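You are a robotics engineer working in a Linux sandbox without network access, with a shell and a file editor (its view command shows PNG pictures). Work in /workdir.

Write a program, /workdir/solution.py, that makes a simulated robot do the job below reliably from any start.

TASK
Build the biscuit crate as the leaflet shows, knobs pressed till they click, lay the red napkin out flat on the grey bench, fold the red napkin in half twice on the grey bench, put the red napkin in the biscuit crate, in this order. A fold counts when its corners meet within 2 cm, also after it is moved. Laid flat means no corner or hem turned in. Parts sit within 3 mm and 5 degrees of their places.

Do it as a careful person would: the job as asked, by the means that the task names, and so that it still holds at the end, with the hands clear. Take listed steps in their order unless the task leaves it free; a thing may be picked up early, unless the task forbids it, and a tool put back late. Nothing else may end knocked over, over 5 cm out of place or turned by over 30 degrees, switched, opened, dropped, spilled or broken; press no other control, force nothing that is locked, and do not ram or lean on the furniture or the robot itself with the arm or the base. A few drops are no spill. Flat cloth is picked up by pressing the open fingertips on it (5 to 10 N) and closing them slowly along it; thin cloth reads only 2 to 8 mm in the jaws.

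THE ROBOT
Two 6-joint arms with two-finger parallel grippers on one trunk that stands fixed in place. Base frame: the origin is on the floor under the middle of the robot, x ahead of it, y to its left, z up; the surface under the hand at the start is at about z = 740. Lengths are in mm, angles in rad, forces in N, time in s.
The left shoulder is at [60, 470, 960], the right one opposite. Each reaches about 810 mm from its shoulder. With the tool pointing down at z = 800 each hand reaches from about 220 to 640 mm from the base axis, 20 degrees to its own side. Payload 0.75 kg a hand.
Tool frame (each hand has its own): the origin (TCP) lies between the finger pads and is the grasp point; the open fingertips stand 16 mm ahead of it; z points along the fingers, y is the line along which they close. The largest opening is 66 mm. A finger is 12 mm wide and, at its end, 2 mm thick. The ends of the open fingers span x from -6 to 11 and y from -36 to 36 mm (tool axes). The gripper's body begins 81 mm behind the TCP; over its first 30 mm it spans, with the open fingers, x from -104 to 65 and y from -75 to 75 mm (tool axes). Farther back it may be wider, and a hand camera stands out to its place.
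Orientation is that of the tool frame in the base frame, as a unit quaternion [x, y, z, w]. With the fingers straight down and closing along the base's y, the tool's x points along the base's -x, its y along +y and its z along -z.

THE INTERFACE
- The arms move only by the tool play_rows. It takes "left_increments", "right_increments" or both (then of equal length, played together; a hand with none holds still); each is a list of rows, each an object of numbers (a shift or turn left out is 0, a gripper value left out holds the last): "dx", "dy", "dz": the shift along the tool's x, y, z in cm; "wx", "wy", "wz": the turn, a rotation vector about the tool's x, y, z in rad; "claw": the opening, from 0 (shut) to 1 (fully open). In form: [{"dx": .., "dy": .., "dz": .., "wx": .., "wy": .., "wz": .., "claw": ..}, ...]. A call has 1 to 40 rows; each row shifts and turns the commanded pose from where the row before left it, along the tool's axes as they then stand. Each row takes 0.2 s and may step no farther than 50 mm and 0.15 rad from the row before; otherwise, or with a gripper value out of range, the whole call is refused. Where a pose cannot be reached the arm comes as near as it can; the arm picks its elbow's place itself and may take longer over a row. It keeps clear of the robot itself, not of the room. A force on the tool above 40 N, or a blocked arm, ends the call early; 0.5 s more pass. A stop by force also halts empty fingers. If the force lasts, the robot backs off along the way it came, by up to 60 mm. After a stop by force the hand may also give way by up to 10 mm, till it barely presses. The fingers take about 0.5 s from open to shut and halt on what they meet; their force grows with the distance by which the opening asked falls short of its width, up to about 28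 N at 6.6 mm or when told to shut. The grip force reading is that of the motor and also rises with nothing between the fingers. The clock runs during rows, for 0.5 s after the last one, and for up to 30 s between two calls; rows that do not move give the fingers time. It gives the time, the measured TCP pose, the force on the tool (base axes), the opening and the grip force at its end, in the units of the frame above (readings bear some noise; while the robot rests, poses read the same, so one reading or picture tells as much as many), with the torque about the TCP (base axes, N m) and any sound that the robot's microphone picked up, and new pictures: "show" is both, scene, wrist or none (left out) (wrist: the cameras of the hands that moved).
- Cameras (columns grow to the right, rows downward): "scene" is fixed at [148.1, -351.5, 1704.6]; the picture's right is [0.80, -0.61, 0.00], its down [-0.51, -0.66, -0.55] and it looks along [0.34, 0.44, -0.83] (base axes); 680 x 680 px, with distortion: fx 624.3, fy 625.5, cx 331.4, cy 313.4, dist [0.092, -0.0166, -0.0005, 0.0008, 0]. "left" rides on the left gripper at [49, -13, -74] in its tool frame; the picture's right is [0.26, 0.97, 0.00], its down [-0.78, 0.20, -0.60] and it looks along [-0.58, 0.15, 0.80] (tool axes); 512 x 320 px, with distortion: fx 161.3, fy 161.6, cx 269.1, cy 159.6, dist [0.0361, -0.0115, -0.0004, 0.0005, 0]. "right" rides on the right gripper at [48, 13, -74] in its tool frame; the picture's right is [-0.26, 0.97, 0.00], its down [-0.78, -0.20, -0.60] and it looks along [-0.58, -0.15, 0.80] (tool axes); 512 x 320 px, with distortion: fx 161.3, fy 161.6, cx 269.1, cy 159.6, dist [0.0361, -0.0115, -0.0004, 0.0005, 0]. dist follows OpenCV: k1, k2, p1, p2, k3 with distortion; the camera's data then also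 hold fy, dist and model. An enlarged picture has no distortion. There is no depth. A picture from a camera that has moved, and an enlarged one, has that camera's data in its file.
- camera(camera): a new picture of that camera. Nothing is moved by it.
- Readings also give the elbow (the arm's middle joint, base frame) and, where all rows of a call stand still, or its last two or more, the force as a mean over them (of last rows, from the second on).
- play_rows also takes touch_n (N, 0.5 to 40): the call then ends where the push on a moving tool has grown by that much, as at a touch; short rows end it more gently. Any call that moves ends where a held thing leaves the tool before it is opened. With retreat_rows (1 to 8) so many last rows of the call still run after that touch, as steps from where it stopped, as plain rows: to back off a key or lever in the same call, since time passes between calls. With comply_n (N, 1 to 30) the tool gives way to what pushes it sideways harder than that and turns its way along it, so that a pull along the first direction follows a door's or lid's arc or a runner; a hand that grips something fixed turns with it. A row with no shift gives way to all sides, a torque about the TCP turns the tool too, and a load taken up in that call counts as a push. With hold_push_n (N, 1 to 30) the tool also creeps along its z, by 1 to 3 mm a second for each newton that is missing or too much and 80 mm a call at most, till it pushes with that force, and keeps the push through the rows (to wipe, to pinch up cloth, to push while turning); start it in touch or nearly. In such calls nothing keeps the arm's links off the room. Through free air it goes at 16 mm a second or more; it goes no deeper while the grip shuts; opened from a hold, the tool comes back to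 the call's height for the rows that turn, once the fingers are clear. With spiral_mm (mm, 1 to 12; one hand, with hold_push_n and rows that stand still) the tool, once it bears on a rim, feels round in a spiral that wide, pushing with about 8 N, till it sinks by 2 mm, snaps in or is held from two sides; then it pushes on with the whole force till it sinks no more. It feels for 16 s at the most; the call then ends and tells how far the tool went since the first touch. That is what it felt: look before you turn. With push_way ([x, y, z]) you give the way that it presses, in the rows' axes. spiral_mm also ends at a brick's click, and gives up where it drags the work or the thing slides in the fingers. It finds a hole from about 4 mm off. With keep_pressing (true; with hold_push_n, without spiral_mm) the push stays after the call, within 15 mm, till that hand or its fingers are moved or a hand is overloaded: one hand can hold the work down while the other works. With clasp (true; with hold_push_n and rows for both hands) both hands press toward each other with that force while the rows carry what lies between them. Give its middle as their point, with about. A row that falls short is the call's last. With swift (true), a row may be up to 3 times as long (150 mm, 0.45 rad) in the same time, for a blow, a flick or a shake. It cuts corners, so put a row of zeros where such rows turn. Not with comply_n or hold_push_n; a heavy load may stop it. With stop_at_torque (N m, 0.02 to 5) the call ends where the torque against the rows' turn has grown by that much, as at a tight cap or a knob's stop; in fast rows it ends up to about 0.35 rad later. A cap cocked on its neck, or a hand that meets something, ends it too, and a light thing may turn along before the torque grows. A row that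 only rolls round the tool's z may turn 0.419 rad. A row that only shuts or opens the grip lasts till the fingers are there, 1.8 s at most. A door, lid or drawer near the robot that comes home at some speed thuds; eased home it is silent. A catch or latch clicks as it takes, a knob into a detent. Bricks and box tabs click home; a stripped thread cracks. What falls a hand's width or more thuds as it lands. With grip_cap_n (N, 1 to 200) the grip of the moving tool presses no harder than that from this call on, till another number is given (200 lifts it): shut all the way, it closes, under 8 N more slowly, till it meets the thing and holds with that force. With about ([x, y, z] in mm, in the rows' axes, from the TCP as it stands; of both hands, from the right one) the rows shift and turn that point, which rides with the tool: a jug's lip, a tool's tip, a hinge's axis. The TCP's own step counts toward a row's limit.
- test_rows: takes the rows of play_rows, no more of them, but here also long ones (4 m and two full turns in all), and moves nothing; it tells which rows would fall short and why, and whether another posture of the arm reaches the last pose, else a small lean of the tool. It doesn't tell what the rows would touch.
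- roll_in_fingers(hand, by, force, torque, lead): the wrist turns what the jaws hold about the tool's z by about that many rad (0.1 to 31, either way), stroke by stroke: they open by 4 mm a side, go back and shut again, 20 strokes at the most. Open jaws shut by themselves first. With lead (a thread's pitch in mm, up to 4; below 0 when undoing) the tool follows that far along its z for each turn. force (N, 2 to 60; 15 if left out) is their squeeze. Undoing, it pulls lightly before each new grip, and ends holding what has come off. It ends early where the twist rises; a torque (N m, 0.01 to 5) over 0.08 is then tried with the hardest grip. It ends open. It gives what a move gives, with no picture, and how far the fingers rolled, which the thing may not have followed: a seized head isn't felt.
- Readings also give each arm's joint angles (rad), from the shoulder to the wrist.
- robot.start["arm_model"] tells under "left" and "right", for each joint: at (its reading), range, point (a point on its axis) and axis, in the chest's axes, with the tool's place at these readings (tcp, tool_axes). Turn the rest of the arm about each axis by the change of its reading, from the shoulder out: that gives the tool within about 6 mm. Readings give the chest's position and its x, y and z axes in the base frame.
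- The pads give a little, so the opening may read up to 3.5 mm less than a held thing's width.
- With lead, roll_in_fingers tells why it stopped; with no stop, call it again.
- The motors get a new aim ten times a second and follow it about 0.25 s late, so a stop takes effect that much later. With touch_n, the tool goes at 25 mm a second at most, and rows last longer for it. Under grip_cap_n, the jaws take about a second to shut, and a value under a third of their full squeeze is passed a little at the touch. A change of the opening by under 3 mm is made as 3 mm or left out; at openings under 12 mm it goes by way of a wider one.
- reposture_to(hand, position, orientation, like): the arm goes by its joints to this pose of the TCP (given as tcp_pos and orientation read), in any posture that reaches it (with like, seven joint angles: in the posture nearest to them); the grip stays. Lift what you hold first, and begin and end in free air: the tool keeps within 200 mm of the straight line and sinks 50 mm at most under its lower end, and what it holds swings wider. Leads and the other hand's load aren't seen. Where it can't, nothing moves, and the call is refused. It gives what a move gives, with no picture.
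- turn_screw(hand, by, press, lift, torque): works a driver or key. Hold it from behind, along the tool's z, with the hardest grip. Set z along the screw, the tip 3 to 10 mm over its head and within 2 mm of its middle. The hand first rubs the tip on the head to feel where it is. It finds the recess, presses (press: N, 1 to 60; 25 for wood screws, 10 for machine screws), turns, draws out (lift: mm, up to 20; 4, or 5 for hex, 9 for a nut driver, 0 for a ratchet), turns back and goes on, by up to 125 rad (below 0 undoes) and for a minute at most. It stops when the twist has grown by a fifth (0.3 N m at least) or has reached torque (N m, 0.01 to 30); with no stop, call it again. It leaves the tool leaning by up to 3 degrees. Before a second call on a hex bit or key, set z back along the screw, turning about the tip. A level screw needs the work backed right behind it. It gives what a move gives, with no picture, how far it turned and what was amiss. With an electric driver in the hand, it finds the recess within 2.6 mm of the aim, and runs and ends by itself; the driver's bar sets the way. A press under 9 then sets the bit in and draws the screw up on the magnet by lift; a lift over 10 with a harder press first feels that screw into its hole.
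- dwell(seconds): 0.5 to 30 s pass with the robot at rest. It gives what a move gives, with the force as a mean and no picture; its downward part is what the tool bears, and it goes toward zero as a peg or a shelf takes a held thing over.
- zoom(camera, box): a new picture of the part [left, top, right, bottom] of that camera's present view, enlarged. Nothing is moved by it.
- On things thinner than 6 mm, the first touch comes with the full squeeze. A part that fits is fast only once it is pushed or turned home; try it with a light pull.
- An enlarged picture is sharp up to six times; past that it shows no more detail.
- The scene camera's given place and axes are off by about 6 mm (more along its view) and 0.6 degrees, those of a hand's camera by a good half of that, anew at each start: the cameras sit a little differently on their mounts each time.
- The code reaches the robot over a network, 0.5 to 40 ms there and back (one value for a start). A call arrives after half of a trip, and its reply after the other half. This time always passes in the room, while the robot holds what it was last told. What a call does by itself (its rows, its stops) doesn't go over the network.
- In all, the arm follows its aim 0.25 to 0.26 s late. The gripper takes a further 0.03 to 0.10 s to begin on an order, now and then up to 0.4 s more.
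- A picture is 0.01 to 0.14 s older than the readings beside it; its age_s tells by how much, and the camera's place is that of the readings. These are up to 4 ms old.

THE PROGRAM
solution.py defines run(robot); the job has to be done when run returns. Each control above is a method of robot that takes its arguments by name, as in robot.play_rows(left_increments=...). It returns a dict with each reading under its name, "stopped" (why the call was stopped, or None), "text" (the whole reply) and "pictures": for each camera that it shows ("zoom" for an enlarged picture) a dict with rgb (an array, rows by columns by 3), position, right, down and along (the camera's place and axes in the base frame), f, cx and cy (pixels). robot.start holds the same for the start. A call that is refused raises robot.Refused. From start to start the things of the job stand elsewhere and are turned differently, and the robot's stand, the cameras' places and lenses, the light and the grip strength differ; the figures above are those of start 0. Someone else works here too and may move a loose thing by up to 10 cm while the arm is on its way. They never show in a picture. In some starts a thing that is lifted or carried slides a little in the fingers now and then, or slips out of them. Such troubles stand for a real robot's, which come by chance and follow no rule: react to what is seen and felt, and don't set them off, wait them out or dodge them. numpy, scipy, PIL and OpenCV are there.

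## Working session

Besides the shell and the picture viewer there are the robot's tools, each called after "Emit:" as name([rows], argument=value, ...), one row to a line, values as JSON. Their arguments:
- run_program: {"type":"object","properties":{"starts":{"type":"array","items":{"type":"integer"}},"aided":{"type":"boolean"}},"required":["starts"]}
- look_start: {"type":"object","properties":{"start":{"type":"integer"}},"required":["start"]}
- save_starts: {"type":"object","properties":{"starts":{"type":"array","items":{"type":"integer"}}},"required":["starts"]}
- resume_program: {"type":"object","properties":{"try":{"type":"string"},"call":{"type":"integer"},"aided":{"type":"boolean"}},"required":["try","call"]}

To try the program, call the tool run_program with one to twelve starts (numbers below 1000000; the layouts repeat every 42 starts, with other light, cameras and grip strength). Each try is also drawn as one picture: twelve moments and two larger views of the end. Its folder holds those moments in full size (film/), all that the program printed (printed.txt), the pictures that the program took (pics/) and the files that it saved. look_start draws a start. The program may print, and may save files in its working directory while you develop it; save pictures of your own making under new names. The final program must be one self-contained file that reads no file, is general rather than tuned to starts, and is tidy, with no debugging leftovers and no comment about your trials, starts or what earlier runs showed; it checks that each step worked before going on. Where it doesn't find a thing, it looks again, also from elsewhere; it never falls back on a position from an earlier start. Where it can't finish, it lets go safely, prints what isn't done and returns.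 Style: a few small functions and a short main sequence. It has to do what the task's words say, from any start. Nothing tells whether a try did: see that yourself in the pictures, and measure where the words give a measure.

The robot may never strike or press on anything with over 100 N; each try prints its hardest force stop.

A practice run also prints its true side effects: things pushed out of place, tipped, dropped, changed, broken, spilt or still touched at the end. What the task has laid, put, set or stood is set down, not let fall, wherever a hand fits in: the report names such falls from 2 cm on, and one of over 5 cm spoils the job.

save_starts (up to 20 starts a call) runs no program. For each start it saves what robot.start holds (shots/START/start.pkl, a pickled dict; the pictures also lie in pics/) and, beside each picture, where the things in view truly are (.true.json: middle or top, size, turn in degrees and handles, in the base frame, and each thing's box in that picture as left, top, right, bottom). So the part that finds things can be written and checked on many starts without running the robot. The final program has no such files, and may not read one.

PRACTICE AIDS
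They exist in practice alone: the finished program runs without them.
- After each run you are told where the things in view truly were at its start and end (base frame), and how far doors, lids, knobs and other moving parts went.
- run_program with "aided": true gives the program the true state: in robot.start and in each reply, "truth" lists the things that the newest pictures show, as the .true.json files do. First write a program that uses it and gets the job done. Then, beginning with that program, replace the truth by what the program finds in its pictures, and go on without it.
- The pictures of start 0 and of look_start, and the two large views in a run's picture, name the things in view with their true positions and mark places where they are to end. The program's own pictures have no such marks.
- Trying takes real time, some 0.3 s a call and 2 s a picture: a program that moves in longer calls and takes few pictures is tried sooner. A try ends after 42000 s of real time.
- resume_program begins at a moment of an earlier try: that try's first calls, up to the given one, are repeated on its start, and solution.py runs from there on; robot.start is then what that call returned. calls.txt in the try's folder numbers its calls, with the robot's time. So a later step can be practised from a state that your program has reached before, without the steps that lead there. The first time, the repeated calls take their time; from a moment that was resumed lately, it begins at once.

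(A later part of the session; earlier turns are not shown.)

```bash
cd /workdir; cat lib/o_fold.py lib/p_main.py
```

```text
# ---------------------------------------------------------------- folding the napkin

STRIP_AT = frame(MIDDLE + [5, -8, 0], turn(Z, 90))     # x points from the hems to the crease
TIP_AT = np.array([455, -115, BENCH + 1])          # where the right hand can stand upright on the folded napkin's loose corner


def neat(look, layers):
    """Whether the napkin lies as one rectangle of the size that so many layers make, with the squares of its top layer in their rows."""
    places = look.squares(0.42)
    if len(places) < 8:
        return False
    corners = look.box()
    excess = np.sort(np.linalg.norm(corners - np.roll(corners, 1, axis=0), axis=1)) - SIDE / np.array([2, 2, layers / 2, layers / 2])
    numbers, steps = grid_of(places)
    bends = places - numbers @ steps
    regular = len(np.unique(numbers[np.linalg.norm(bends - np.median(bends, axis=0), axis=1) < 9], axis=0))
    log('NEAT', layers, excess, 'squares', len(places), 'regular', regular, np.sort(np.linalg.norm(bends - np.median(bends, axis=0), axis=1))[-6:])
    if ORACLE[0] is not None: return ORACLE[0] #D
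    return regular >= 64 / layers - 2 and np.all(excess > -12) and np.all(excess < [14, 16, 20, 26])


def laid_corners(cell, layers, look=None):
    """The corners of the napkin, which has to lie neatly folded."""
    cam = 'right' if look else 'scene' #D
    look = look or find_napkin(cell, (450, 0), 290)
    gaps(cell.robot, 'laid%d' % layers, layers, cam)
    if not neat(look, layers):
        raise Failed("the napkin is not neatly folded")
    return look.box()


def pinch_middle(cell, corners):
    """Pinches up a ridge across the middle of the flat napkin, with a hand at each end of it. False if the hands get no hold."""
    ends, stances = np.array([corners[2:].mean(0), corners[:2].mean(0)]), {}
    across = unit(ends[0] - ends[1])
    for arm, end in zip(cell.arms, ends):
        side = side_of(arm)
        _, stances[arm], arm.inner = footing(cell, arm, end - 20 * side * across, heading(across) - 90, 44, [side], -side * np.arange(0.1, 0.65, 0.1))
        if stances[arm] is None:
            raise Failed("the napkin is out of reach")
        swing_over(arm, posed(stances[arm]), HOVER)
    nip(stances, 44, 2)
    gaps(cell.robot, 'pinched')
    return got_hold(*stances)


def lay_double(cell):
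    """Lifts the ridge till both halves hang side by side in front of the bench, and draws them on to it over the edge."""
    starts = {arm: stance_of(arm) for arm in cell.arms}
    span = np.linalg.norm(np.subtract(*starts.values())[:2])
    lean = lambda arm, k: tipped(side_of(arm) * Y, 0.1) + tipped(X, 0.5 * k)
    route = lambda *stops: {arm: [holding(arm, [x, side_of(arm) * span / 2, BENCH + up], 0, lean(arm, k)) for x, up, k in stops] for arm in starts}
    glide({arm: [moved(start, 140 * Z)] for arm, start in starts.items()}, 12, 0)
    glide(route((330, 200, 0), (210, 200, 0)), 16, 4)
    gaps(cell.robot, 'hung')
    glide(route((210, 110, 0), (255, 70, 0), (330, 40, 0.4), (420, 24, 1), (440, 17, 1)), 11, 2)
    gaps(cell.robot, 'down')
    peek(cell.arms, 'down')
    glide({arm: [moved(stance_of(arm), [8, 0, 3])] for arm in cell.arms}, 3, 2, 24, grip_cap_n=200)
    glide({arm: [eased(arm, moved(stance_of(arm), [22, 0, up])) for up in (18, 90)] for arm in cell.arms}, 10)
    gaps(cell.robot, 'out')


def fold_once(cell):
    if not any(pinch_middle(cell, lay_flat(cell)) for _ in range(4)):
        raise Failed("the napkin is not folded")
    lay_double(cell)


def strip_pose(corners):
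    sides = corners - np.roll(corners, 1, axis=0)
    return frame(corners.mean(0), turn(Z, wrap(heading(max(sides, key=np.linalg.norm)) + 45, 180) + 45))


def turn_strip(cell, start):
    """Turns the once folded napkin on the bench till one of its ends is toward the robot and its crease is on the left."""
    poses = [nudged(start, np.repeat([min(2 * k, 1), k], 3) * gap(start, STRIP_AT)) @ np.diag([1, 1 + 0.02 * k, 1, 1]) for k in np.linspace(0, 1, 11)]
    slide({arm: [eased(arm, np.r_[apply(T, spot)[:2], BENCH + 3, tipped(side_of(arm) * Y, 0.28), yaw + heading(T[:, 0])]) for T in poses]
           for arm, spot, yaw in ((cell.left, (30, 120, 0), -45), (cell.right, (0, -110, 0), -90))})


def turn_over(cell, corners):
    """Takes the near end of the once folded napkin with both hands, and lays it on the far end. False if the hands get no hold."""
    inward, across = heading(corners[1:3].mean(0) - corners.mean(0)), unit(corners[3] - corners[0])
    ends = {cell.left: corners[[3, 2]] - 18 * across, cell.right: corners[:2] + 50 * across}
    if not scoop(cell, {arm: (end[0], inward) for arm, end in ends.items()}, 48, 2, {arm: -side_of(arm) for arm in ends},
                 {arm: -side_of(arm) * np.arange(0.3, 0.65, 0.1) for arm in ends}) or not got_hold(*ends):
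        return False
    gaps(cell.robot, 'scooped')
    route = lambda *stops: {arm: [holding(arm, far + along * level(inward) + up * Z, inward, tipped(side_of(arm) * Y, 0.3)) for along, up in stops]
                            for arm, (_, far) in ends.items()}
    glide(route((-280, 45), (-235, 85), (-172, 105), (-116, 75), (-92, 52)), 10, 2)
    gaps(cell.robot, 'apex')
    for arm, end in ends.items():    # the napkin has crept while it was taken up
        edge = look_with(cell, arm, end[1], 60).edge(end[1], inward + 180)
        log('   far edge', end[1], edge)
        end[1] = end[1] - 10 * level(inward) if edge is None else edge
    glide(route((-60, 35), (-41, 20)), 10, 2)
    gaps(cell.robot, 'down')
    peek(ends, 'down')
    roll_out(cell.arms, inward, 34, 44)
    gaps(cell.robot, 'out')
    return True


def fold_again(cell):
    for _ in range(7):
        corners = laid_corners(cell, 2)
        log('strip', deg(gap(STRIP_AT, strip_pose(corners))))
        if np.any(np.abs(gap(STRIP_AT, strip_pose(corners))[[0, 1, 5]]) > [10, 20, 0.09]):
            turn_strip(cell, strip_pose(corners))
        elif turn_over(cell, corners):
            return
    raise Failed("the napkin is not folded twice")


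def loose_corner(corners):
    """The place where the twice folded napkin's four corners meet, and the heading from there into the cloth."""
    tip = max(corners, key=lambda corner: corner @ level(-70))
    return tip, heading(corners.mean(0) - tip)


def draw_near(arm, corners, by):
    """Slides the folded napkin over the bench by its leading corner."""
    lead = max(corners, key=lambda corner: corner @ by)
    spot = lead + 42 * unit(corners.mean(0) - lead) + 3 * Z
    slide({arm: [holding(arm, spot + k * by, heading(lead - arm.shoulder) + 90 * arm.inner) for k in np.linspace(0, 1, 5)]}, 4)


def pat(arm, tip, inward, clear=115):
    """Presses the folded napkin's loose corner flat, step by step out to its tip."""
    at = lambda back, up=0: holding(arm, tip + back * level(inward) + (2 + up) * Z, inward)
    swing_over(arm, posed(at(30)), BENCH + clear)
    glide({arm: [at(30, 40)]}, 14, 0, 0)
    come_near({arm: at(42)}, 0)
    for back in (28, 15):
        touch({arm: at(back)})
        bear([arm], 15)
        lift_off([arm], 5)
    back_off([arm], clear)
    gaps(arm.robot, 'patted', cam='right')


def press_fold(cell):
    """Draws the folded napkin to where the right hand can stand upright on it, and presses its corners together."""
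    corners = laid_corners(cell, 4)
    for _ in range(3):
        if np.linalg.norm(TIP_AT - loose_corner(corners)[0]) > 50:
            draw_near(cell.right, corners, TIP_AT - loose_corner(corners)[0])
            corners = laid_corners(cell, 4)
    pat(cell.right, *loose_corner(corners))


# ---------------------------------------------------------------- putting the napkin in

CRATE_ASIDE = frame([378, -402, BENCH], turn(Z, -3))
CRATE_AHEAD = frame([640, -366, BENCH])
LANE = 368.0                             # how far ahead the folded napkin is slid to the bench's end
OVERHANG = 40.0                          # how far its corner stands out there


def find_bench_end(cell):
    """Notes where the grey bench gives way to the wooden floor on the right."""
    cell.bench_end, ys = -np.inf, MAP[:, 0, 1]
    for y in (-510, -470, -560):
        look = look_over(cell, cell.right, (LANE, y), 170)
        seen = look.free & (np.abs(MAP[..., 0] - LANE) < 70)
        warmth = np.ma.array(look.warmth, mask=~seen).mean(1).filled(np.nan)
        drop = np.nan_to_num(np.convolve(warmth, np.repeat([-1, 0, 1], [6, 1, 6]) / 6, "same")) * (ys < -460)
        log('BENCH END', ys[drop.argmax()], float(drop.max()))
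        if drop.max() > 0.15:
            cell.bench_end = ys[drop.argmax()]
            return
    raise Failed("the bench's end is not to be seen")


def hang_over(cell):
    """Slides the folded napkin, loose corner first, till that stands out over the bench's end. Gives that corner."""
    arm, corners = cell.right, laid_corners(cell, 4)
    for _ in range(7):
        tip, inward = loose_corner(corners)
        log('TRACE hang over', tip, inward)
        if tip[1] < cell.bench_end - OVERHANG + 5 and abs(tip[0] - LANE) < 25 and abs(inward - 90) < 15:
            return tip
        goal = [LANE, max(tip[1] - 260, cell.bench_end - OVERHANG), tip[2]]
        ways = zip(np.linspace(tip, goal, 7), np.interp(range(7), [0, 3], [inward, 90]))
        slide({arm: [holding(arm, point + (OVERHANG + 16) * level(way) + 3 * Z, way) for point, way in ways]}, 6)
        corners = laid_corners(cell, 4, look_over(cell, arm, goal + 100 * Y))
    raise Failed("the folded napkin does not come to the bench's end")


def take_by_faces(cell, tip):
    """Shuts the right hand on the overhanging corner from above and below, and lifts the napkin by it. False if it gets no hold."""
    arm, inward, brink = cell.right, 80, np.array([tip[0], cell.bench_end, BENCH])
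    at = lambda along, up, lean=1.3: np.r_[brink + along * level(inward) + up * Z, tipped(-level(inward), lean), inward - 90]
    swing_over(arm, posed(at(-68, 0)), BENCH + 90)
    glide({arm: [at(-68, -5)]}, 14, 0, OPENING)
    arm.settle()
    glide({arm: [at(-50, -5), at(-34, -8), at(2, -8)]}, 6, 1)    # the lowest layer droops
    peek([arm], 'round', 60)
    widths = np.arange(60, 11, -8)
    play({arm: [posed(at(0.1 * width - 4, 4 - 0.18 * width)) for width in widths]}, widths, grip_cap_n=200)
    gaps(cell.robot, 'loose', cam='right')
    glide({arm: [at(0, 7, 1), at(6, 11, 0.55), at(15, 17, 0.1), at(24, 22, -0.35)]}, 5, 1)    # bent up while loose, the layers hang evenly
    gaps(cell.robot, 'curled', cam='right')
    peek([arm], 'curled')
    set_jaws([arm], 0.5)
    log('TRACE shut', arm.width, arm.squeeze)
    peek([arm], 'shut')
    gaps(cell.robot, 'shut', cam='right')
    if arm.width < 1.2:
        glide({arm: [at(-68, 0), at(-68, 90)]}, 10, 0, OPENING)
        return False
    glide({arm: [at(45, 85, 0.1), eased(arm, at(110, 190, 0.1))]})
    back_off([arm], 345)
    return True


def put_in(cell):
    """Lays the folded napkin down from one corner of the crate toward the opposite one."""
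    arm = cell.right
    inward = lambda: heading(cell.base.T[:, 0]) + 135
    route = lambda *stops: {arm: [holding(arm, cell.base.T[:3, 3] + along * level(inward()) + (FLOOR + up) * Z, inward()) for along, up in stops]}
    move_crate(cell, arm, CRATE_AHEAD, 13)
    find_bench_end(cell)
    checkpoint(cell, 'ahead')
    if not any(take_by_faces(cell, hang_over(cell)) for _ in range(3)):
        raise Failed("the folded napkin is not taken up")
    gaps(cell.robot, 'hang')
    watch_from(cell, 100)
    find_crate(cell)
    glide(route((70, 337), (85, 232)), 14, 3)
    checkpoint(cell, 'over')
    glide(route((85, 198), (58, 146), (20, 96), (-18, 50), (-44, 24), (-56, 14)), 8, 2)
    gaps(cell.robot, 'laid', cam='right')
    peek([arm], 'laid', 70)
    roll_out([arm], inward() + 180, 12, 30, 180)
    park(cell.left)


def look_in_crate(cell):
    back_off([cell.right], 180)
    return look_over(cell, cell.right, cell.base.T[:3, 3], 140, FLOOR + 3)


def tidy_in_crate(cell):
    """Presses down the corners by which the napkin was held, and checks that it is still neatly folded."""
    arm, look = cell.right, look_in_crate(cell)
    gaps(cell.robot, 'in', 4, 'right')
    if look.area > 0.15 * SIDE ** 2:
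        neat(look, 4) #D
        tip = apply(cell.base.T, np.clip(apply(inv(cell.base.T), look.box()[1]), -84, 84)) + FLOOR * Z
        pat(arm, tip, heading(cell.base.T[:, 0]) + 135, 180)
        look = look_in_crate(cell)
        gaps(cell.robot, 'stroked', 4, 'right')
    if not neat(look, 4):
        raise Failed("the napkin does not lie folded in the crate")


def start_over(cell):
    """Fetches the napkin back, out of the crate or from the bench's end, and moves the crate aside again."""
    for _ in range(8 * (cell.base.T[0, 3] > CRATE_ASIDE[0, 3] + 40)):
        look, floor = look_in_crate(cell), FLOOR + 2
        if look.area < 0.03 * SIDE ** 2:
            look, floor = find_napkin(cell, (430, -250)), 0
            if look.points[:, 1].min() > -235:
                break
        cell.room_over = relief(cell.things)
        arm = pluck_up(cell, look, floor)
        if arm:
            back_off([arm], 200)
            trail(arm, (330, 150), (500, -100))
            let_go(arm)
    move_crate(cell, cell.right, CRATE_ASIDE, 13)


# ---------------------------------------------------------------- the job

def free_hands(cell):
    """Sets down whatever the hands hold, and takes them clear."""
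    room_over = relief(cell.things)
    for arm in cell.arms:
        for elsewhere in (False, True):
            with contextlib.suppress(Failed, cell.robot.Refused):
                if 1 < arm.width < 27 and arm.squeeze > 0.25:
                    if elsewhere:
                        arm.swing(frame([400, 330 * side_of(arm), CARRY + 25], pointing_down()))
                    spare = room_over(apply(arm.goal, hand_points(arm.width))) - 26
                    glide({arm: [at_height(arm, stance_of(arm)[2] - BENCH - max(spare, 0))]}, 10)
                break
        with contextlib.suppress(Failed, cell.robot.Refused):
            any(arm.play([arm.goal] * 3, max(arm.width, 36), grip_cap_n=200) for _ in range(2))
            back_off([arm], 170)
    for arm in cell.arms:
        with contextlib.suppress(Failed, cell.robot.Refused):
            park(arm)


def persist(cell, step, tries, undo=None):
    """Does a step. After a failure it frees the hands, undoes what is in the way, and begins the step anew."""
    for attempt in range(tries):
        try:
            if attempt and undo:
                undo(cell)
            return step(cell)
        except (Failed, cell.robot.Refused) as reason:
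            log('RETRY', step.__name__, reason)
            if attempt == tries - 1 or not cell.has_time():
                raise
            free_hands(cell)


def build_crate(cell):
    parts = survey(cell)
    for arm in cell.arms:
        calibrate(cell, arm)
        park(arm)
    persist(cell, put_aside, 3)
    move_crate(cell, cell.left, CRATE_AT, 9)
    if len(cell.right.sightings) < 4:    # the base stood too far from that arm
        watch_from(cell, 100)
        find_crate(cell)
        park(cell.left)
        calibrate(cell, cell.right)
    build_walls(cell, parts)
    checkpoint(cell, 'walls')
    persist(cell, fit_knobs, 3)


def make_room(cell):
    """Moves the crate from between the hands to the right."""
    put_aside(cell)
    if cell.base.T[1, 3] > CRATE_AT[1, 3]:
        keep_in_reach(cell)
    move_crate(cell, cell.right, CRATE_ASIDE, 13)


def stow_napkin(cell):
    fold_once(cell)
    checkpoint(cell, 'once')
    fold_again(cell)
    press_fold(cell)
    checkpoint(cell, 'twice')
    put_in(cell)
    tidy_in_crate(cell)


def run(robot):
    robot = Spy(robot) #D
    cell = Cell(robot)
    try:
        build_crate(cell)
        checkpoint(cell, 'built')
        persist(cell, make_room, 3)
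        checkpoint(cell, 'room')
        persist(cell, stow_napkin, 30, start_over)
        log('DONE')
    except (Failed, robot.Refused) as reason:
        print(f"Not done: {reason}.")
        log('FAILED', reason)
    free_hands(cell)
```

```bash
cd /workdir; cat lib/l_napkin.py lib/h_cell.py
```

```text
# ---------------------------------------------------------------- seeing the napkin

SIDE, CHECK, STRIPE = 327.0, 38.5, 12.0  # the napkin's side, and the pitch and width of its pale stripes
DOT = 1.5                                # mm to a pixel of the map
MAP = np.stack(np.meshgrid(np.arange(190, 730, DOT), np.arange(-700, 380, DOT), [BENCH + 1]), -1)[:, :, 0]


def weave(u, v):
    """The dye at a point, measured from the napkin's white corner: 0 is white or off the napkin, 1 is red."""
    inside = (np.minimum(u, v) > 0) & (np.maximum(u, v) < SIDE)
    return np.float32(inside * (0.5 * (u % CHECK > STRIPE) + 0.5 * (v % CHECK > STRIPE)))


def disc(radius):
    return cv2.getStructuringElement(cv2.MORPH_ELLIPSE, (2 * int(radius / DOT) + 1,) * 2)


def sample(chart, points):
    """The values of a map at a sheet of points."""
    return cv2.remap(np.float32(chart), np.float32((points[..., :2] - MAP[0, 0, :2]) / DOT), None, cv2.INTER_LINEAR)


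def patch(T, half):
    """A square sheet of points round the origin of T, one for each pixel."""
    span = np.arange(-int(half / DOT), int(half / DOT) + 1) * DOT
    return apply(T, np.stack(np.meshgrid(span, span, [0]), -1)[:, :, 0])


def unlike(dye, free, pattern, weights):
    """For each place of a pattern on a map, how much they differ where the view is free, and how much of the view is free."""
    over = lambda chart, kernel: cv2.filter2D(np.float32(chart), -1, np.float32(kernel), borderType=cv2.BORDER_CONSTANT)
    seen = np.maximum(over(free, weights), 1e-3)
    squares = over(free * dye ** 2, weights) - 2 * over(free * dye, weights * pattern) + over(free, weights * pattern ** 2)
    return np.sqrt(np.maximum(squares, 0) / seen), seen / weights.sum()


class Look:
    """The bench as it would look from straight above: its dye, where the view is free, and where the napkin is."""

    def __init__(self, things, picture, eye, floor=0.0, bones=(), region=True):
        at = np.float32(picture.project(MAP + floor * Z, eye) - 0.5)
        flat = lambda image: cv2.remap(np.float32(image), at, None, cv2.INTER_LINEAR)
        hidden = (paint(things, lambda p: picture.project(p, eye), eye, tuple(picture.size)) >= 0) | (picture.likeness("robot") > 0.5)
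        for point in np.reshape(bones, (-1, 3)):
            radius = 26 * picture.f / max(apply(inv(eye), point)[2], 50)
            hidden |= cv2.circle(np.zeros(hidden.shape, np.uint8), picture.project(point, eye).astype(int).tolist(), int(radius), 1, -1) > 0
        self.free = region & (flat(~ndimage.binary_dilation(ndimage.binary_opening(hidden, iterations=2), iterations=3)) > 0.99)
        self.warmth = flat(picture.warmth)
        wooden = ramp(picture.warmth - picture.redness, 0.11, 0.18) if floor else 0
        self.dye = flat((picture.likeness("pink") + picture.likeness("red")) * (1 - wooden)) * self.free / 2
        cloth = (self.dye > 0.25) & (cv2.dilate(np.uint8(self.dye > 0.75), disc(14)) > 0)
        labels = ndimage.label(cv2.morphologyEx(np.uint8(cloth), cv2.MORPH_CLOSE, disc(9)))[0]
        self.mask = ndimage.binary_fill_holes(labels == 1 + np.argmax(np.bincount(labels.ravel(), minlength=2)[1:]))
        self.points = MAP[self.mask]
        self.area = len(self.points) * DOT ** 2
        self.whole = self.area > 0.1 * SIDE ** 2 and np.sum(cv2.dilate(np.uint8(self.mask), disc(6)) & ~self.free) < 0.004 * len(self.points)
        self.picture, self.eye = picture, eye #D

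    def outline(self):
        pixels = max(cv2.findContours(np.uint8(self.mask), cv2.RETR_EXTERNAL, cv2.CHAIN_APPROX_NONE)[0], key=len)[:, 0]
        return ndimage.gaussian_filter1d(MAP[pixels[:, 1], pixels[:, 0]], 2, axis=0, mode="wrap")

    def rim(self):
        """Places all round the outline, each with the heading into the cloth and how well the stripes run with the outline there."""
        outline, places = self.outline(), []
        for point, way in list(zip(outline, np.roll(outline, -14, axis=0) - np.roll(outline, 14, axis=0)))[::8]:
            inward = max(heading(way) + 90, heading(way) - 90, key=lambda h: sample(self.mask, patch(frame(point + 9 * level(h)), 6)).sum())
            dye = sample(self.dye, patch(frame(point + 27 * level(inward), turn(Z, inward)), 26))
            places.append((point, inward, (dye.mean(0).var() + dye.mean(1).var()) / (dye.var() + 1e-3)))
        return places

    def corners(self):
        """The napkin's own corners that lie open on the bench, the clearest first: how unlike the pattern each is,
        and its pose (x and y along its hems)."""
        window = tuple(slice(s.start, s.stop, 2) for s in ndimage.find_objects(cv2.dilate(np.uint8(self.mask), disc(45)))[0])
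        trials = []
        for number, angle in itertools.product(range(4), range(0, 360, 4)):
            local = patch(frame(R=turn(Z, -angle)), 58)
            depth = local[..., :2].min(-1)
            weights = (depth > -13) * ramp(np.linalg.norm(local, axis=-1), 58, 30)
            uv = (local - [SIDE / 2, SIDE / 2, 0]) @ turn(Z, 90 * number).T + SIDE / 2
            pattern = cv2.GaussianBlur(weave(uv[..., 0], uv[..., 1]), (0, 0), 1.2)
            differs, seen = unlike(self.dye[window], self.free[window], pattern[::2, ::2], weights[::2, ::2])
            trials.append(np.where(seen > 0.85, differs, 1))
        least, which = np.min(trials, axis=0), np.argmin(trials, axis=0)
        best = (least < 0.2) & (least == ndimage.minimum_filter(least, int(30 / DOT)))
        found = [(float(d), frame(p, turn(Z, 4 * (k % 90)))) for d, p, k in zip(least[best], MAP[window][best], which[best])]
        return sorted(found, key=lambda corner: corner[0])

    def squares(self, least=0.55):
        """The middles of the red squares, of which at least so much is to be seen."""
        _, _, stats, middles = cv2.connectedComponentsWithStats(np.uint8(self.mask & (self.dye > 0.75)), connectivity=4)
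        share = stats[:, 4] * (DOT / (CHECK - STRIPE)) ** 2
        return MAP[0, 0, :2] + DOT * middles[(share > least) & (share < 1.45)]

    def edge(self, point, inward):
        """Where the napkin begins along a line through a point; None if it does not begin near there."""
        steps = np.arange(-36, 37.0)
        line_up = apply(frame(point, turn(Z, inward)), np.stack(np.meshgrid(steps, np.arange(-13, 14), [0]), -1)[:, :, 0])
        cloth = (2 * (sample(self.dye, line_up).mean(0) > 0.2) - 1) * (sample(self.free, line_up).mean(0) > 0.5)
        at = np.argmin(np.cumsum(cloth))
        if 8 <= at < len(steps) - 9 and cloth[at - 8:at].mean() < -0.5 < 0.5 < cloth[at + 1:at + 9].mean():
            return point + (steps[at] + 0.5) * level(inward)

    def box(self):
        """The four corners of the napkin as it lies: near right, far right, far left, near left."""
        points = np.c_[cv2.boxPoints(cv2.minAreaRect(np.float32(self.points[:, :2]))), [BENCH + 1] * 4]
        return self.trued(points[[np.argmax(points @ level(wrap(heading(points[1] - points[0]), 90) + a)) for a in (-135, -45, 45, 135)]])

    def trued(self, points):
        """Four rough corners, each moved on to the edges next to it where these are to be seen."""
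        corners = points.copy()
        for i, side in itertools.product(range(4), (-1, 1)):
            along, across = (unit(points[(i + k) % 4] - points[i]) for k in (side, -side))
            found = self.edge(points[i] + 30 * along + 8 * across, heading(across))
            corners[i] += 0 if found is None else (found - points[i]) @ across * across
        return corners


def grid_of(places):
    """Numbers the middles of red squares by row and column, from 0. Also gives the grid's two steps."""
    steps = (places[:, None] - places).reshape(-1, 2) @ [1, 1j]
    axes = turn(Z, np.degrees(np.angle((steps[np.abs(np.abs(steps) - CHECK) < 5] ** 4).sum())) / 4)[:2, :2]
    checks = places @ axes / CHECK
    numbers = np.round(checks - np.angle(np.exp(2j * np.pi * checks).sum(0)) / (2 * np.pi))
    return numbers - numbers.min(0), CHECK * axes.T


def lies_flat(look):
    """Whether all the napkin's squares are to be seen, in rows of their full length, with no corner or hem missing round them."""
    places = look.squares()
    log('   squares', len(places), 'area', look.area / SIDE ** 2)
    if len(places) != 64:
        return False
    numbers, steps = grid_of(places)
    if np.any(numbers.max(0) != 7) or len(np.unique(numbers, axis=0)) < 64:
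        return False
    rows, bends = places[np.lexsort(numbers.T)].reshape(8, 8, 2), places - numbers @ steps
    shortest = np.linalg.norm([rows[0] - rows[-1], rows[:, 0] - rows[:, -1]], axis=-1).min()

    def spread(checks):
        weights = np.exp(-2.5 * np.linalg.norm(checks[..., None, :] - numbers, axis=-1))
        return checks @ steps + weights @ bends / weights.sum(-1, keepdims=True)

    uv = np.stack(np.meshgrid(*[np.arange(-9, SIDE + 9, DOT)] * 2, indexing="ij"), -1)
    pattern, checks = weave(uv[..., 0], uv[..., 1]), (uv - (CHECK + STRIPE) / 2) / CHECK
    sheets = [sample(look.dye, spread(np.where(flips, 7 - checks, checks))) for flips in itertools.product((0, 1), repeat=2)]
    dye = min(sheets, key=lambda sheet: np.abs(sheet - pattern).mean())
    missing = cv2.distanceTransform(np.uint8((dye < 0.15) & (cv2.blur(pattern, (3, 3)) > 0.2)), cv2.DIST_L2, 5).max() * DOT
    log('   flat: ripple', float(np.ptp(bends, axis=0).max()), 'missing', float(missing), 'short', float(7 * CHECK - shortest))
    return missing < 4.4 and shortest > 7 * CHECK - 7


def look_with(cell, arm, middle, half, floor=0.0):
    """A look at a square of the bench with a hand's camera, or with the scene camera."""
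    picture, eye = cell.views([np.r_[middle[:2], BENCH] + block([-half, half], [-half, half], [0])], [arm] if arm else [], not arm)[0]
    if floor:
        cell.fit([(picture, eye)], [cell.base.expect(cell.base.T, (8, 8, 0), (0, 0, 3))], (12,) + NEAR)
        cell.place_crate(cell.base.T if cell.base.share > 0.3 else cell.base.prior)
        log('   crate in look', cell.base.share)
    things = [thing for thing in cell.things if thing is not cell.base or not floor]
    region = np.abs(apply(inv(cell.base.T), MAP)[..., :2]).max(2) < 108 if floor else MAP[..., 1] > cell.bench_end
    look = Look(things, picture, eye.T, floor, () if arm else cell.right.bones(cell.right.joints)[:3], region)
    draw_look(look, middle, half)
    return look


def look_over(cell, arm, spot, half=190, floor=0.0):
    """A look from above with a free hand."""
    target = np.r_[spot[:2], BENCH]
    distance, steepest = (400, 88) if floor else (140 + half, 75)
    poses = [aimed(arm, target, distance, heading(arm.shoulder - target), elevation) for elevation in (steepest, 65, 55, 45)]
    poses[:0] = [aimed(arm, target, 570, 90, 50, off=22.5)] * (half > 250 and arm is cell.left)
    arm.swing(next((T for T in poses if arm.posture(T) is not None), poses[-1]))
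    arm.grip(OPENING, 1)
    return look_with(cell, arm, target, half, floor)


def find_napkin(cell, near=(455, 0), half=360):
    """Looks for the napkin with the scene camera, and with the hands' cameras where that does not show all of it."""
    cell.room_over = relief(cell.things)
    clear_view(cell, near)
    looks = [look_with(cell, None, near, half)]
    for spot in ((480, -250), (620, -400), (470, 80)):
        park(*cell.arms)
        if looks[-1].whole:
            return looks[-1]
        spot = looks[-1].points.mean(0) if looks[-1].area > 0.04 * SIDE ** 2 else spot
        looks.append(look_over(cell, cell.left if spot[1] > -120 else cell.right, spot, 260))
    park(*cell.arms)
    look = max(looks, key=lambda look: look.area)
    if look.area < 0.1 * SIDE ** 2:
        raise Failed("the napkin is not to be seen")
    return look


# ---------------------------------------------------------------- looking

CLOSE = (3, 1.5, 0.8, 0.6)               # how far (mm) the rounds of a fit look for an edge
NEAR = (8, 5) + CLOSE
FAR = (30, 20, 12) + NEAR
PATIENCE = 7000.0                        # seconds after which nothing is begun anew


class Cell:
    """The robot, and what is known of the things on the bench."""

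    def __init__(self, robot):
        self.robot = robot
        self.arms = self.left, self.right = Arm(robot, "left"), Arm(robot, "right")
        self.scene = Camera(robot, "scene")
        self.scene_eye = self.scene.first.eye
        self.things, self.base, self.rack = [], None, None
        self.watcher = self.right        # the arm whose camera is on the crate
        self.chance = np.random.default_rng(0)     # varies the way of a renewed attempt
        self.missed = []                 # places where the napkin has just not been got hold of
        self.layings = 0                 # how often in a row the open napkin has been laid out anew
        self.unpressed = None            # a knob that is on its peg but not yet pressed home
        self.bench_end = -np.inf         # where the bench ends on the right, once that has been seen
        self.built = {}                  # the parts on the base, each with its place in the base's frame

    def has_time(self):
        return max(arm.clock for arm in self.arms) < PATIENCE

    def other(self, arm):
        return self.left if arm is self.right else self.right

    def place_crate(self, T):
        self.base.T = T
        for part, place in self.built.items():
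            part.T = T @ place

    def views(self, regions, arms=(), scene=True, trust=1.0):
        """Enlarged pictures of each region (a set of points), each with a Guess of its camera."""
        views = []
        if scene:
            eye = Guess(self.scene_eye, None, 0.3 * trust, 0.02 * trust)
            views += [(self.scene.shoot(self.scene.box_round(points, eye.T)), eye) for points in regions]
        for arm in arms:
            pictures = [arm.camera.shoot(arm.camera.box_round(points, arm.eye(arm.joints))) for points in regions]
            eye = Guess(arm.eye(arm.joints_of(pictures[len(pictures) // 2])), None, trust, 0.15 * trust)
            views += [(picture, eye) for picture in pictures]
        return views

    def fit(self, views, things, reaches=NEAR):
        fit(views, things, [t for t in self.things if t not in things], reaches)


def aimed(arm, target, distance, bearing, elevation, roll=0.0, off=25.0):
    """The tool pose from which the hand's camera sees the target clear of the fingers."""
    sight = -(np.cos(np.radians(elevation)) * level(bearing) + np.sin(np.radians(elevation)) * Z)
    right = unit(np.cross(Z, sight))
    axes = np.column_stack([right, np.cross(sight, right), sight]) @ turn(Z, roll) @ turn(X, -off)
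    return frame(target - distance * sight, axes) @ inv(arm.mount)


def park(*arms):
    for arm in arms:
        T = frame([250, 470 if arm.side == "left" else -450, 1020], pointing_down())
        if not np.allclose(arm.goal, T):
            arm.swing(T)


def clear_view(cell, middle):
    """Takes the hands to where they hide least of a place from the scene camera."""
    arm, eye = cell.right, cell.scene_eye[:3, 3]
    sights = unit(np.r_[middle[:2], BENCH] + block(*[np.linspace(-210, 210, 11)] * 2, [0]) - eye)

    def hidden(T):
        body = arm.bones(arm.posture(T)).reshape(-1, 3) - eye
        return np.mean(np.linalg.norm(np.cross(sights[:, None], body), axis=-1).min(1) < 65)

    park(*cell.arms)
    rest = min(arm.goal, frame([230, -620, 950], pointing_down(-40)), frame([760, -450, 930], pointing_down(0, 50)), key=hidden)
    if rest is not arm.goal:
        arm.swing(rest)


def anchor(cell):
    """Shifts and turns all that has been measured, so that the shoulders come out where they truly are."""
    known = [arm for arm in cell.arms if len(arm.sightings) > 3]
    for _ in range(3 * bool(known)):
        true, found = (np.array([arm.shoulder + k * arm.errors[6:9] for arm in known]) * [1, 1, 0] for k in (0, 1))
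        T = frame(true.mean(0), turn(Z, heading(true[0] - true[-1]) - heading(found[0] - found[-1]))) @ frame(-found.mean(0))
        cell.scene_eye = T @ cell.scene_eye
        for thing in cell.things:
            thing.T = T @ thing.T
        for arm in cell.arms:
            arm.sightings = [(q, T @ eye, weights) for q, eye, weights in arm.sightings]
            arm.work_out_errors()


def calibrate(cell, arm):
    """Finds the errors of an arm's readings by looking at the crate's base from several sides."""
    base, side = cell.base, 1 if arm.side == "left" else -1
    for distance, turned, elevation, roll in ((300, 0, 55, 0), (260, 35, 65, 50), (300, -30, 45, -40), (240, 20, 80, -50),
                                              (360, 30, 40, 10), (260, -15, 60, 60), (330, 0, 70, 0)):
        target = base.T[:3, 3] + 30 * Z
        T = aimed(arm, target, distance, heading(arm.shoulder - target) + side * turned, elevation, side * roll)
        if arm.posture(T) is None:
            continue
        arm.swing(T)
        arm.grip(OPENING, 1)
        base.expect(base.T)
        picture = arm.camera.shoot()
        eye = Guess(arm.eye(arm.joints_of(picture)))
        for _ in range(2 if len(arm.sightings) > 1 else 8):
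            cell.fit([(picture, eye.expect(eye.T, 10, 4))], [base], (30,) + FAR)
        pictures = [arm.camera.shoot(arm.camera.box_round(apply(base.T, block(xs, ys, [0, 80])), eye.T, 0))
                    for xs in ((-140, -40), (40, 140)) for ys in ((-140, -40), (40, 140))]
        cell.fit([(picture, eye) for picture in pictures], [base], CLOSE)
        log('cal', arm.side, base.matched, base.seen, gap(eye.prior, eye.T)[:3], np.degrees(gap(eye.prior, eye.T)[3:]))
        if base.share > 0.45:
            arm.learn(arm.joints_of(pictures[2]), eye)
    anchor(cell)
    log('errors', np.degrees(arm.errors[:6]), arm.errors[6:12])
```

```bash
cd /workdir; cat tmp/vf.py; echo ------; cat tmp/xc.py; echo ------; cat tmp/ic.py; echo -----; cat lib/dev.py
```

```text
import sys,glob,re; sys.path.insert(0,'/workdir')
__name__='x'; exec(open('tmp/xc.py').read())
def feats(look):
    places=look.squares(0.42)
    if len(places)<8: return 'few'
    numbers,steps=grid_of(places); bends=places-numbers@steps
    off=np.linalg.norm(bends-np.median(bends,0),axis=1)
    corners=look.box(); ex=np.sort(np.linalg.norm(corners-np.roll(corners,1,axis=0),axis=1))-SIDE/2
    h=wrap(heading(steps[0]),90)
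    out=[]
    for sgn in (-1,):
        c=places[np.argmax(places@level(h+45*sgn)[:2])]
        T=frame([*c,741],turn(Z,h-90)); local=patch(np.eye(4),62)
        dye=sample(look.dye,apply(T,local)); mask=sample(look.mask,apply(T,local))>0.5
        res=[]
        for ends in itertools.product((25.25,32.25),repeat=2):
            uv=[np.where(e<30,e-local[...,i],SIDE-e+local[...,i]) for i,e in enumerate(ends)]
            pat=cv2.GaussianBlur(weave(*uv),(0,0),1.0); beyond=local[...,:2]-ends
            w=(beyond.max(-1)<-1)&(beyond.min(-1)>-45)
            res.append((np.sqrt(((dye-pat)[w]**2).mean()),ends,beyond))
        d,ends,beyond=min(res,key=lambda r:r[0])
        near=mask&(local[...,:2].min(-1)>-10)
        out.append('differs %.2f ends %s reach %s'%(d,np.round(ends),np.percentile(local[near][:,:2],99.5,axis=0).round()))
    return 'n %d bend %s box %s area %.3f %s'%(len(places),np.sort(off)[-4:].round(),ex.round(),look.area/SIDE**2,' '.join(out))
rows=[]
for f,d,look,C,g,g2 in xcases(sys.argv[1]): rows.append((g,'%s %2.0f %2.0f %s'%(f[9:22],g,g2,feats(look))))
for r in sorted(rows): print(r[1])
------
import sys,glob; sys.path.insert(0,'/workdir')
exec(open('lk.py').read())
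def xcases(pat):
    for f in sorted(glob.glob('runs/'+pat)):
        d=pickle.load(open(f,'rb')); e=d['eye']
        pic = Picture(dict(rgb=d['rgb'], f=d['f'], cx=d['centre'][0], cy=d['centre'][1], right=e[:3,0], down=e[:3,1], along=e[:3,2], position=e[:3,3]), d['white'])
        region = np.abs(apply(inv(d['base']), MAP)[..., :2]).max(2) < 108 if d['floor'] else np.linalg.norm(MAP-d['middle'],axis=2)<150
        look=Look([],pic,e,d['floor'],(),region)
        C=np.array(d['truth']['own_corners']); g=np.linalg.norm(C[:,None]-C,axis=2).max(); g2=np.linalg.norm((C[:,None]-C)[...,:2],axis=2).max()
        yield f,d,look,C,g,g2
if __name__=='__main__':
    ims=[]
    for f,d,look,C,g,g2 in xcases(sys.argv[1]):
        im=top(look,d['middle'],120,400,[(C,(0,0,255))],d['floor'])
        cv2.putText(im,'%s %.0f %.0f z%s'%(f[9:22],g,g2,(C[:,2]-741-d['floor']).astype(int).tolist()),(3,14),0,0.5,(255,0,0),1); ims.append(im)
    while len(ims)%4: ims.append(ims[0]*0)
    cv2.imwrite('tmp/m.jpg',np.vstack([np.hstack(ims[i:i+4]) for i in range(0,len(ims),4)]))
------
exec(open('lk.py').read())
import re,sys,glob
def cases(pats,tags):
    num=lambda f:int(re.search(r'[pvh](\d{4})_',f).group(1))
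    for d in sorted(sum((glob.glob('runs/%s/'%p) for p in pats),[])):
        for l in open(d+'log.txt'):
            m=re.search(r'#(\d+)\s+NAP (\S+) (\[\[.*\]\])',l)
            if m and m.group(2) in tags:
                f=max((f for f in glob.glob(d+'v*_look.pkl') if num(f)<int(m.group(1))),key=num)
                C=np.array(eval(m.group(3)),float); yield d[5:-1],m.group(2),f,C,np.linalg.norm(C[:,None]-C,axis=-1).max()
if __name__=='__main__' and len(sys.argv)>2:
    ims=[]
    for d,tag,f,C,g in cases(sys.argv[1].split(','),sys.argv[2].split(',')):
        floor=FLOOR+3 if tag in('in','stroked') else 0
        look,dd=load_look(f,floor)
        im=top(look,look.points.mean(0),118,330,[(C[[i]],c) for i,c in zip(np.argsort(C[:,2]),[(0,0,0),(0,0,255),(0,200,0),(255,255,0)])],floor)
        cv2.putText(im,'%s %s %d'%(d,f[-13:-9],g),(3,14),0,0.5,(255,0,0),1); ims.append(im)
    while len(ims)%5: ims.append(ims[0]*0)
    cv2.imwrite('tmp/m.jpg',np.vstack([np.hstack(ims[i:i+5]) for i in range(0,len(ims),5)]))
-----


import time, pickle, os
np.set_printoptions(precision=1, suppress=True, linewidth=200)
LOG = open('log.txt', 'w')
CLOCK = [0.0, 0]; SEEN = {}
def log(*a):
    print('%4.0f #%d' % tuple(CLOCK), *['%.2f' % x if isinstance(x, float) else x for x in a], file=LOG); LOG.flush()
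class Spy:
    def __init__(s, robot): s.r = robot; s.start = robot.start; s.Refused = robot.Refused
    def __getattr__(s, n):
        f = getattr(s.r, n)
        def g(**k):
            CLOCK[1] += 1
            r = f(**k)
            if 'clock' in r: CLOCK[0] = r['clock']
            if P.get('jaws') and 'left_width' in r: log('      jaws', n, {a: b for a, b in k.items() if 'incr' not in a and n == 'play_rows'}, [np.round([row['claw'] * 66 for row in v if 'claw' in row][-2:], 1).tolist() for a, v in k.items() if 'incr' in a], r['left_width'], r['left_grasp_force'], '|', r['right_width'], r['right_grasp_force'])
            for name in {t['name'] for t in r.get('truth', [])}:
                for c in [np.array(t['centre']) for t in r['truth'] if t['name'] == name and 'centre' in t and 'napkin' not in name]:
                    old = SEEN.setdefault(name, [])
                    if all(np.linalg.norm(c - o) > 12 for o in old):
                        old.append(c)
                        if c[2] < 800 and CLOCK[1] > 8: log('   TRUTH', name, c)
            if r.get('stopped'): log('   STOP', n, r['stopped'][:150])
            for l in r.get('text', '').split('\n'):
                if 'out of reach' in l: log('   SHORT', l[:200])
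            for l in r.get('text', '').split('\n'):
                if 'sound' in l or 'hear' in l: log('   SOUND', l[:150])
            return r
        return g
def rep(a, tag=''):
    g = gap(a.goal, a.pose)
    log(tag, a.side[0], 'p', a.pose[:3, 3], 'err', g[:3], np.degrees(g[3:]), 'F', a.force, 'w', a.width)
def truths(robot, cam='scene'):
    return robot.camera(camera=cam).get('truth', [])
def truth(robot, name, cam='scene'):
    return [t for t in truths(robot, cam) if t['name'] == name]
def true_frame(t,z=740,dyaw=90):
    return frame([*t['centre'][:2],z],turn(Z,t['yaw']+dyaw))
def deg(g): return np.r_[g[:3], np.degrees(g[3:])]
def draw(name, views, things, others=()):
    ims=[]
    for pic, eye in views:
        im = pic.rgb.copy()
        for t in things:
            pts,px,n,free=visible_edges(t,list(things)+[o for o in others if o not in things],pic,eye.T,False)
            for p,f in zip(px,free):
                x,y=p.astype(int); im[y:y+2,x:x+2]=(0,255,255) if f else (0,0,255)
        k=400/im.shape[0]
        ims.append(cv2.resize(im,None,fx=k,fy=k,interpolation=cv2.INTER_AREA if k<1 else cv2.INTER_CUBIC))
    cv2.imwrite('v%04d_%s.jpg' % (CLOCK[1], name), np.hstack(ims)[..., ::-1])
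def checkpoint(cell, name):
    import copy
    r = cell.robot
    for o in (cell, cell.scene, *cell.arms, *[a.camera for a in cell.arms]): o.robot = None
    shapes = {id(globals()[n]): n for n in ('BASE', 'RAIL', 'RED', 'CREAM', 'GREEN', 'KNOB', 'RACK')}
    state = dict(call=CLOCK[1], end=cell.bench_end, scene_eye=cell.scene_eye, things=[(t.T, shapes[id(t.shape)], cell.built.get(t)) for t in cell.things],
                 arms=[{k: v for k, v in a.__dict__.items() if k not in ('camera', 'robot', 'holding')} for a in cell.arms], start=r.start)
    for o in (cell, cell.scene, *cell.arms, *[a.camera for a in cell.arms]): o.robot = r
    pickle.dump(state, open('%s%d.pkl' % (name, CLOCK[1]), 'wb')); log('CHECKPOINT', name)
def restore(robot, path, call=None):
    state = pickle.load(open(path, 'rb')); now = robot.start
    robot.start = state['start']; CLOCK[1] = call or state['call']
    cell = Cell(robot); cell.scene_eye = state['scene_eye']; cell.bench_end = state.get('end', -np.inf)
    for a, d in zip(cell.arms, state['arms']): a.__dict__.update(d)
    if call:
        now = robot.dwell(seconds=0.5)
        for a in cell.arms:
            a.read(now); a.goal, a.q, a.aim, a.at, a.trim = a.pose, a.joints, a.told(a.joints), a.joints, np.zeros(6)
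    for T, n, place in state['things']:
        t = Guess(T, globals()[n]); cell.things.append(t)
        if place is not None: cell.built[t] = place
        if n == 'BASE': cell.base = t
        if n == 'RACK': cell.rack = t
    return cell
def draw_look(look, middle, half, name='look', marks=()):
    h = half * 1.15; n = 330 if half > 120 else 200
    xs = middle[0] + np.linspace(h, -h, n); ys = middle[1] + np.linspace(h, -h, n)
    P = np.stack(np.broadcast_arrays(xs[:, None], ys[None, :], 741.), -1)
    im = cv2.remap(look.picture.rgb, (look.picture.project(P, look.eye) - 0.5).astype(np.float32), None, cv2.INTER_LINEAR)
    px = lambda p: (int((middle[1] + h - p[1]) * (n - 1) / (2 * h)), int((middle[0] + h - p[0]) * (n - 1) / (2 * h)))
    for T in marks:
        if np.ndim(T) == 1: cv2.circle(im, px(T), 3, (0, 0, 255), 1)
        else:
            for d in (X, Y): cv2.line(im, px(T[:3, 3]), px(apply(T, 30 * d)), (0, 0, 255), 1)
    cv2.imwrite(('v%04d_%s.jpg' if half > 120 or PEEK[0] else 'h%04d_%s.jpg') % (CLOCK[1], name), im[..., ::-1])
    p = look.picture
    if not marks: pickle.dump(dict(rgb=p.rgb, f=p.f, centre=p.centre, eye=look.eye, white=p.white, middle=middle, half=half), open('v%04d_%s.pkl' % (CLOCK[1], name), 'wb'))
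def snap(arm, at, tag, half=55):
    pic = arm.camera.shoot(arm.camera.box_round(np.asarray(at) + block([-half, half], [-half, half], [0, 25]), arm.eye(arm.joints), 0))
    cv2.imwrite('p%04d_%s.jpg' % (CLOCK[1], tag), pic.rgb[..., ::-1])
ORACLE = [None]
def gaps(robot, tag, layers=0, cam='scene'):
    t = nap(robot, tag, cam); ORACLE[0] = None
    if t:
        C = np.array(t['own_corners']); C[:, 2] = np.maximum(C[:, 2], 740)
        g = [round(float(np.linalg.norm(C[i] - C[j]))) for i, j in ((0, 1), (0, 2), (0, 3), (1, 2), (1, 3), (2, 3))]
        log('      gaps', tag, g)
        if layers > 1 and P.get('oracle'): ORACLE[0] = (sorted(g)[1] if layers == 2 else max(g)) <= P['oracle']
def nap(robot, tag='', cam='scene'):
    if 'truth' not in robot.start: return
    r = robot.camera(camera=cam)
    if tag in ('hang2', 'end') or tag[:1] == '!': cv2.imwrite('v%04d_s_%s.jpg' % (CLOCK[1], tag), np.asarray(r['pictures'][cam]['rgb'])[..., ::-1])
    for t in r.get('truth', []):
        if 'napkin' in t['name']:
            log('   NAP', tag, np.array(t['own_corners']).astype(int).tolist(), t['lies_open'], t['top_z']); return t
PEEK = [False]; P = {}
def peek(arms, tag, half=40):
    if PEEK[0]:
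        for a in arms: snap(a, stance_of(a)[:3] - 8 * Z, tag + a.side[0], half); rep(a, '    ' + tag)
def next_params():
    import json
    todo = json.load(open('/workdir/tmp/params.json')); json.dump(todo[1:], open('/workdir/tmp/params.json', 'w'))
    P.update(todo[0]); log('PARAMS', todo[0])
def zoomed(cell, at, tag, half=200):
    pic = cell.scene.shoot(cell.scene.box_round(np.asarray(at) + block([-half, half], [-half, half], [0]), cell.scene_eye, 0))
    cv2.imwrite('p%04d_%s.jpg' % (CLOCK[1], tag), pic.rgb[..., ::-1])
def trace(cell, tag):
    F = cell.base.T @ frame(FLOOR * Z, turn(Z, 45)); arm = cell.right
    t = nap(cell.robot, tag, 'left')
    if t: log('TRACE', apply(inv(F), (arm.pose @ TIPS)[:3, 3]).round(), apply(inv(F), np.array(t['own_corners']))[[3, 0, 1, 2]].round().astype(int).tolist())
    if PEEK[0]: snap(cell.left, apply(F, [60, 0, 60]), tag, 130)
```

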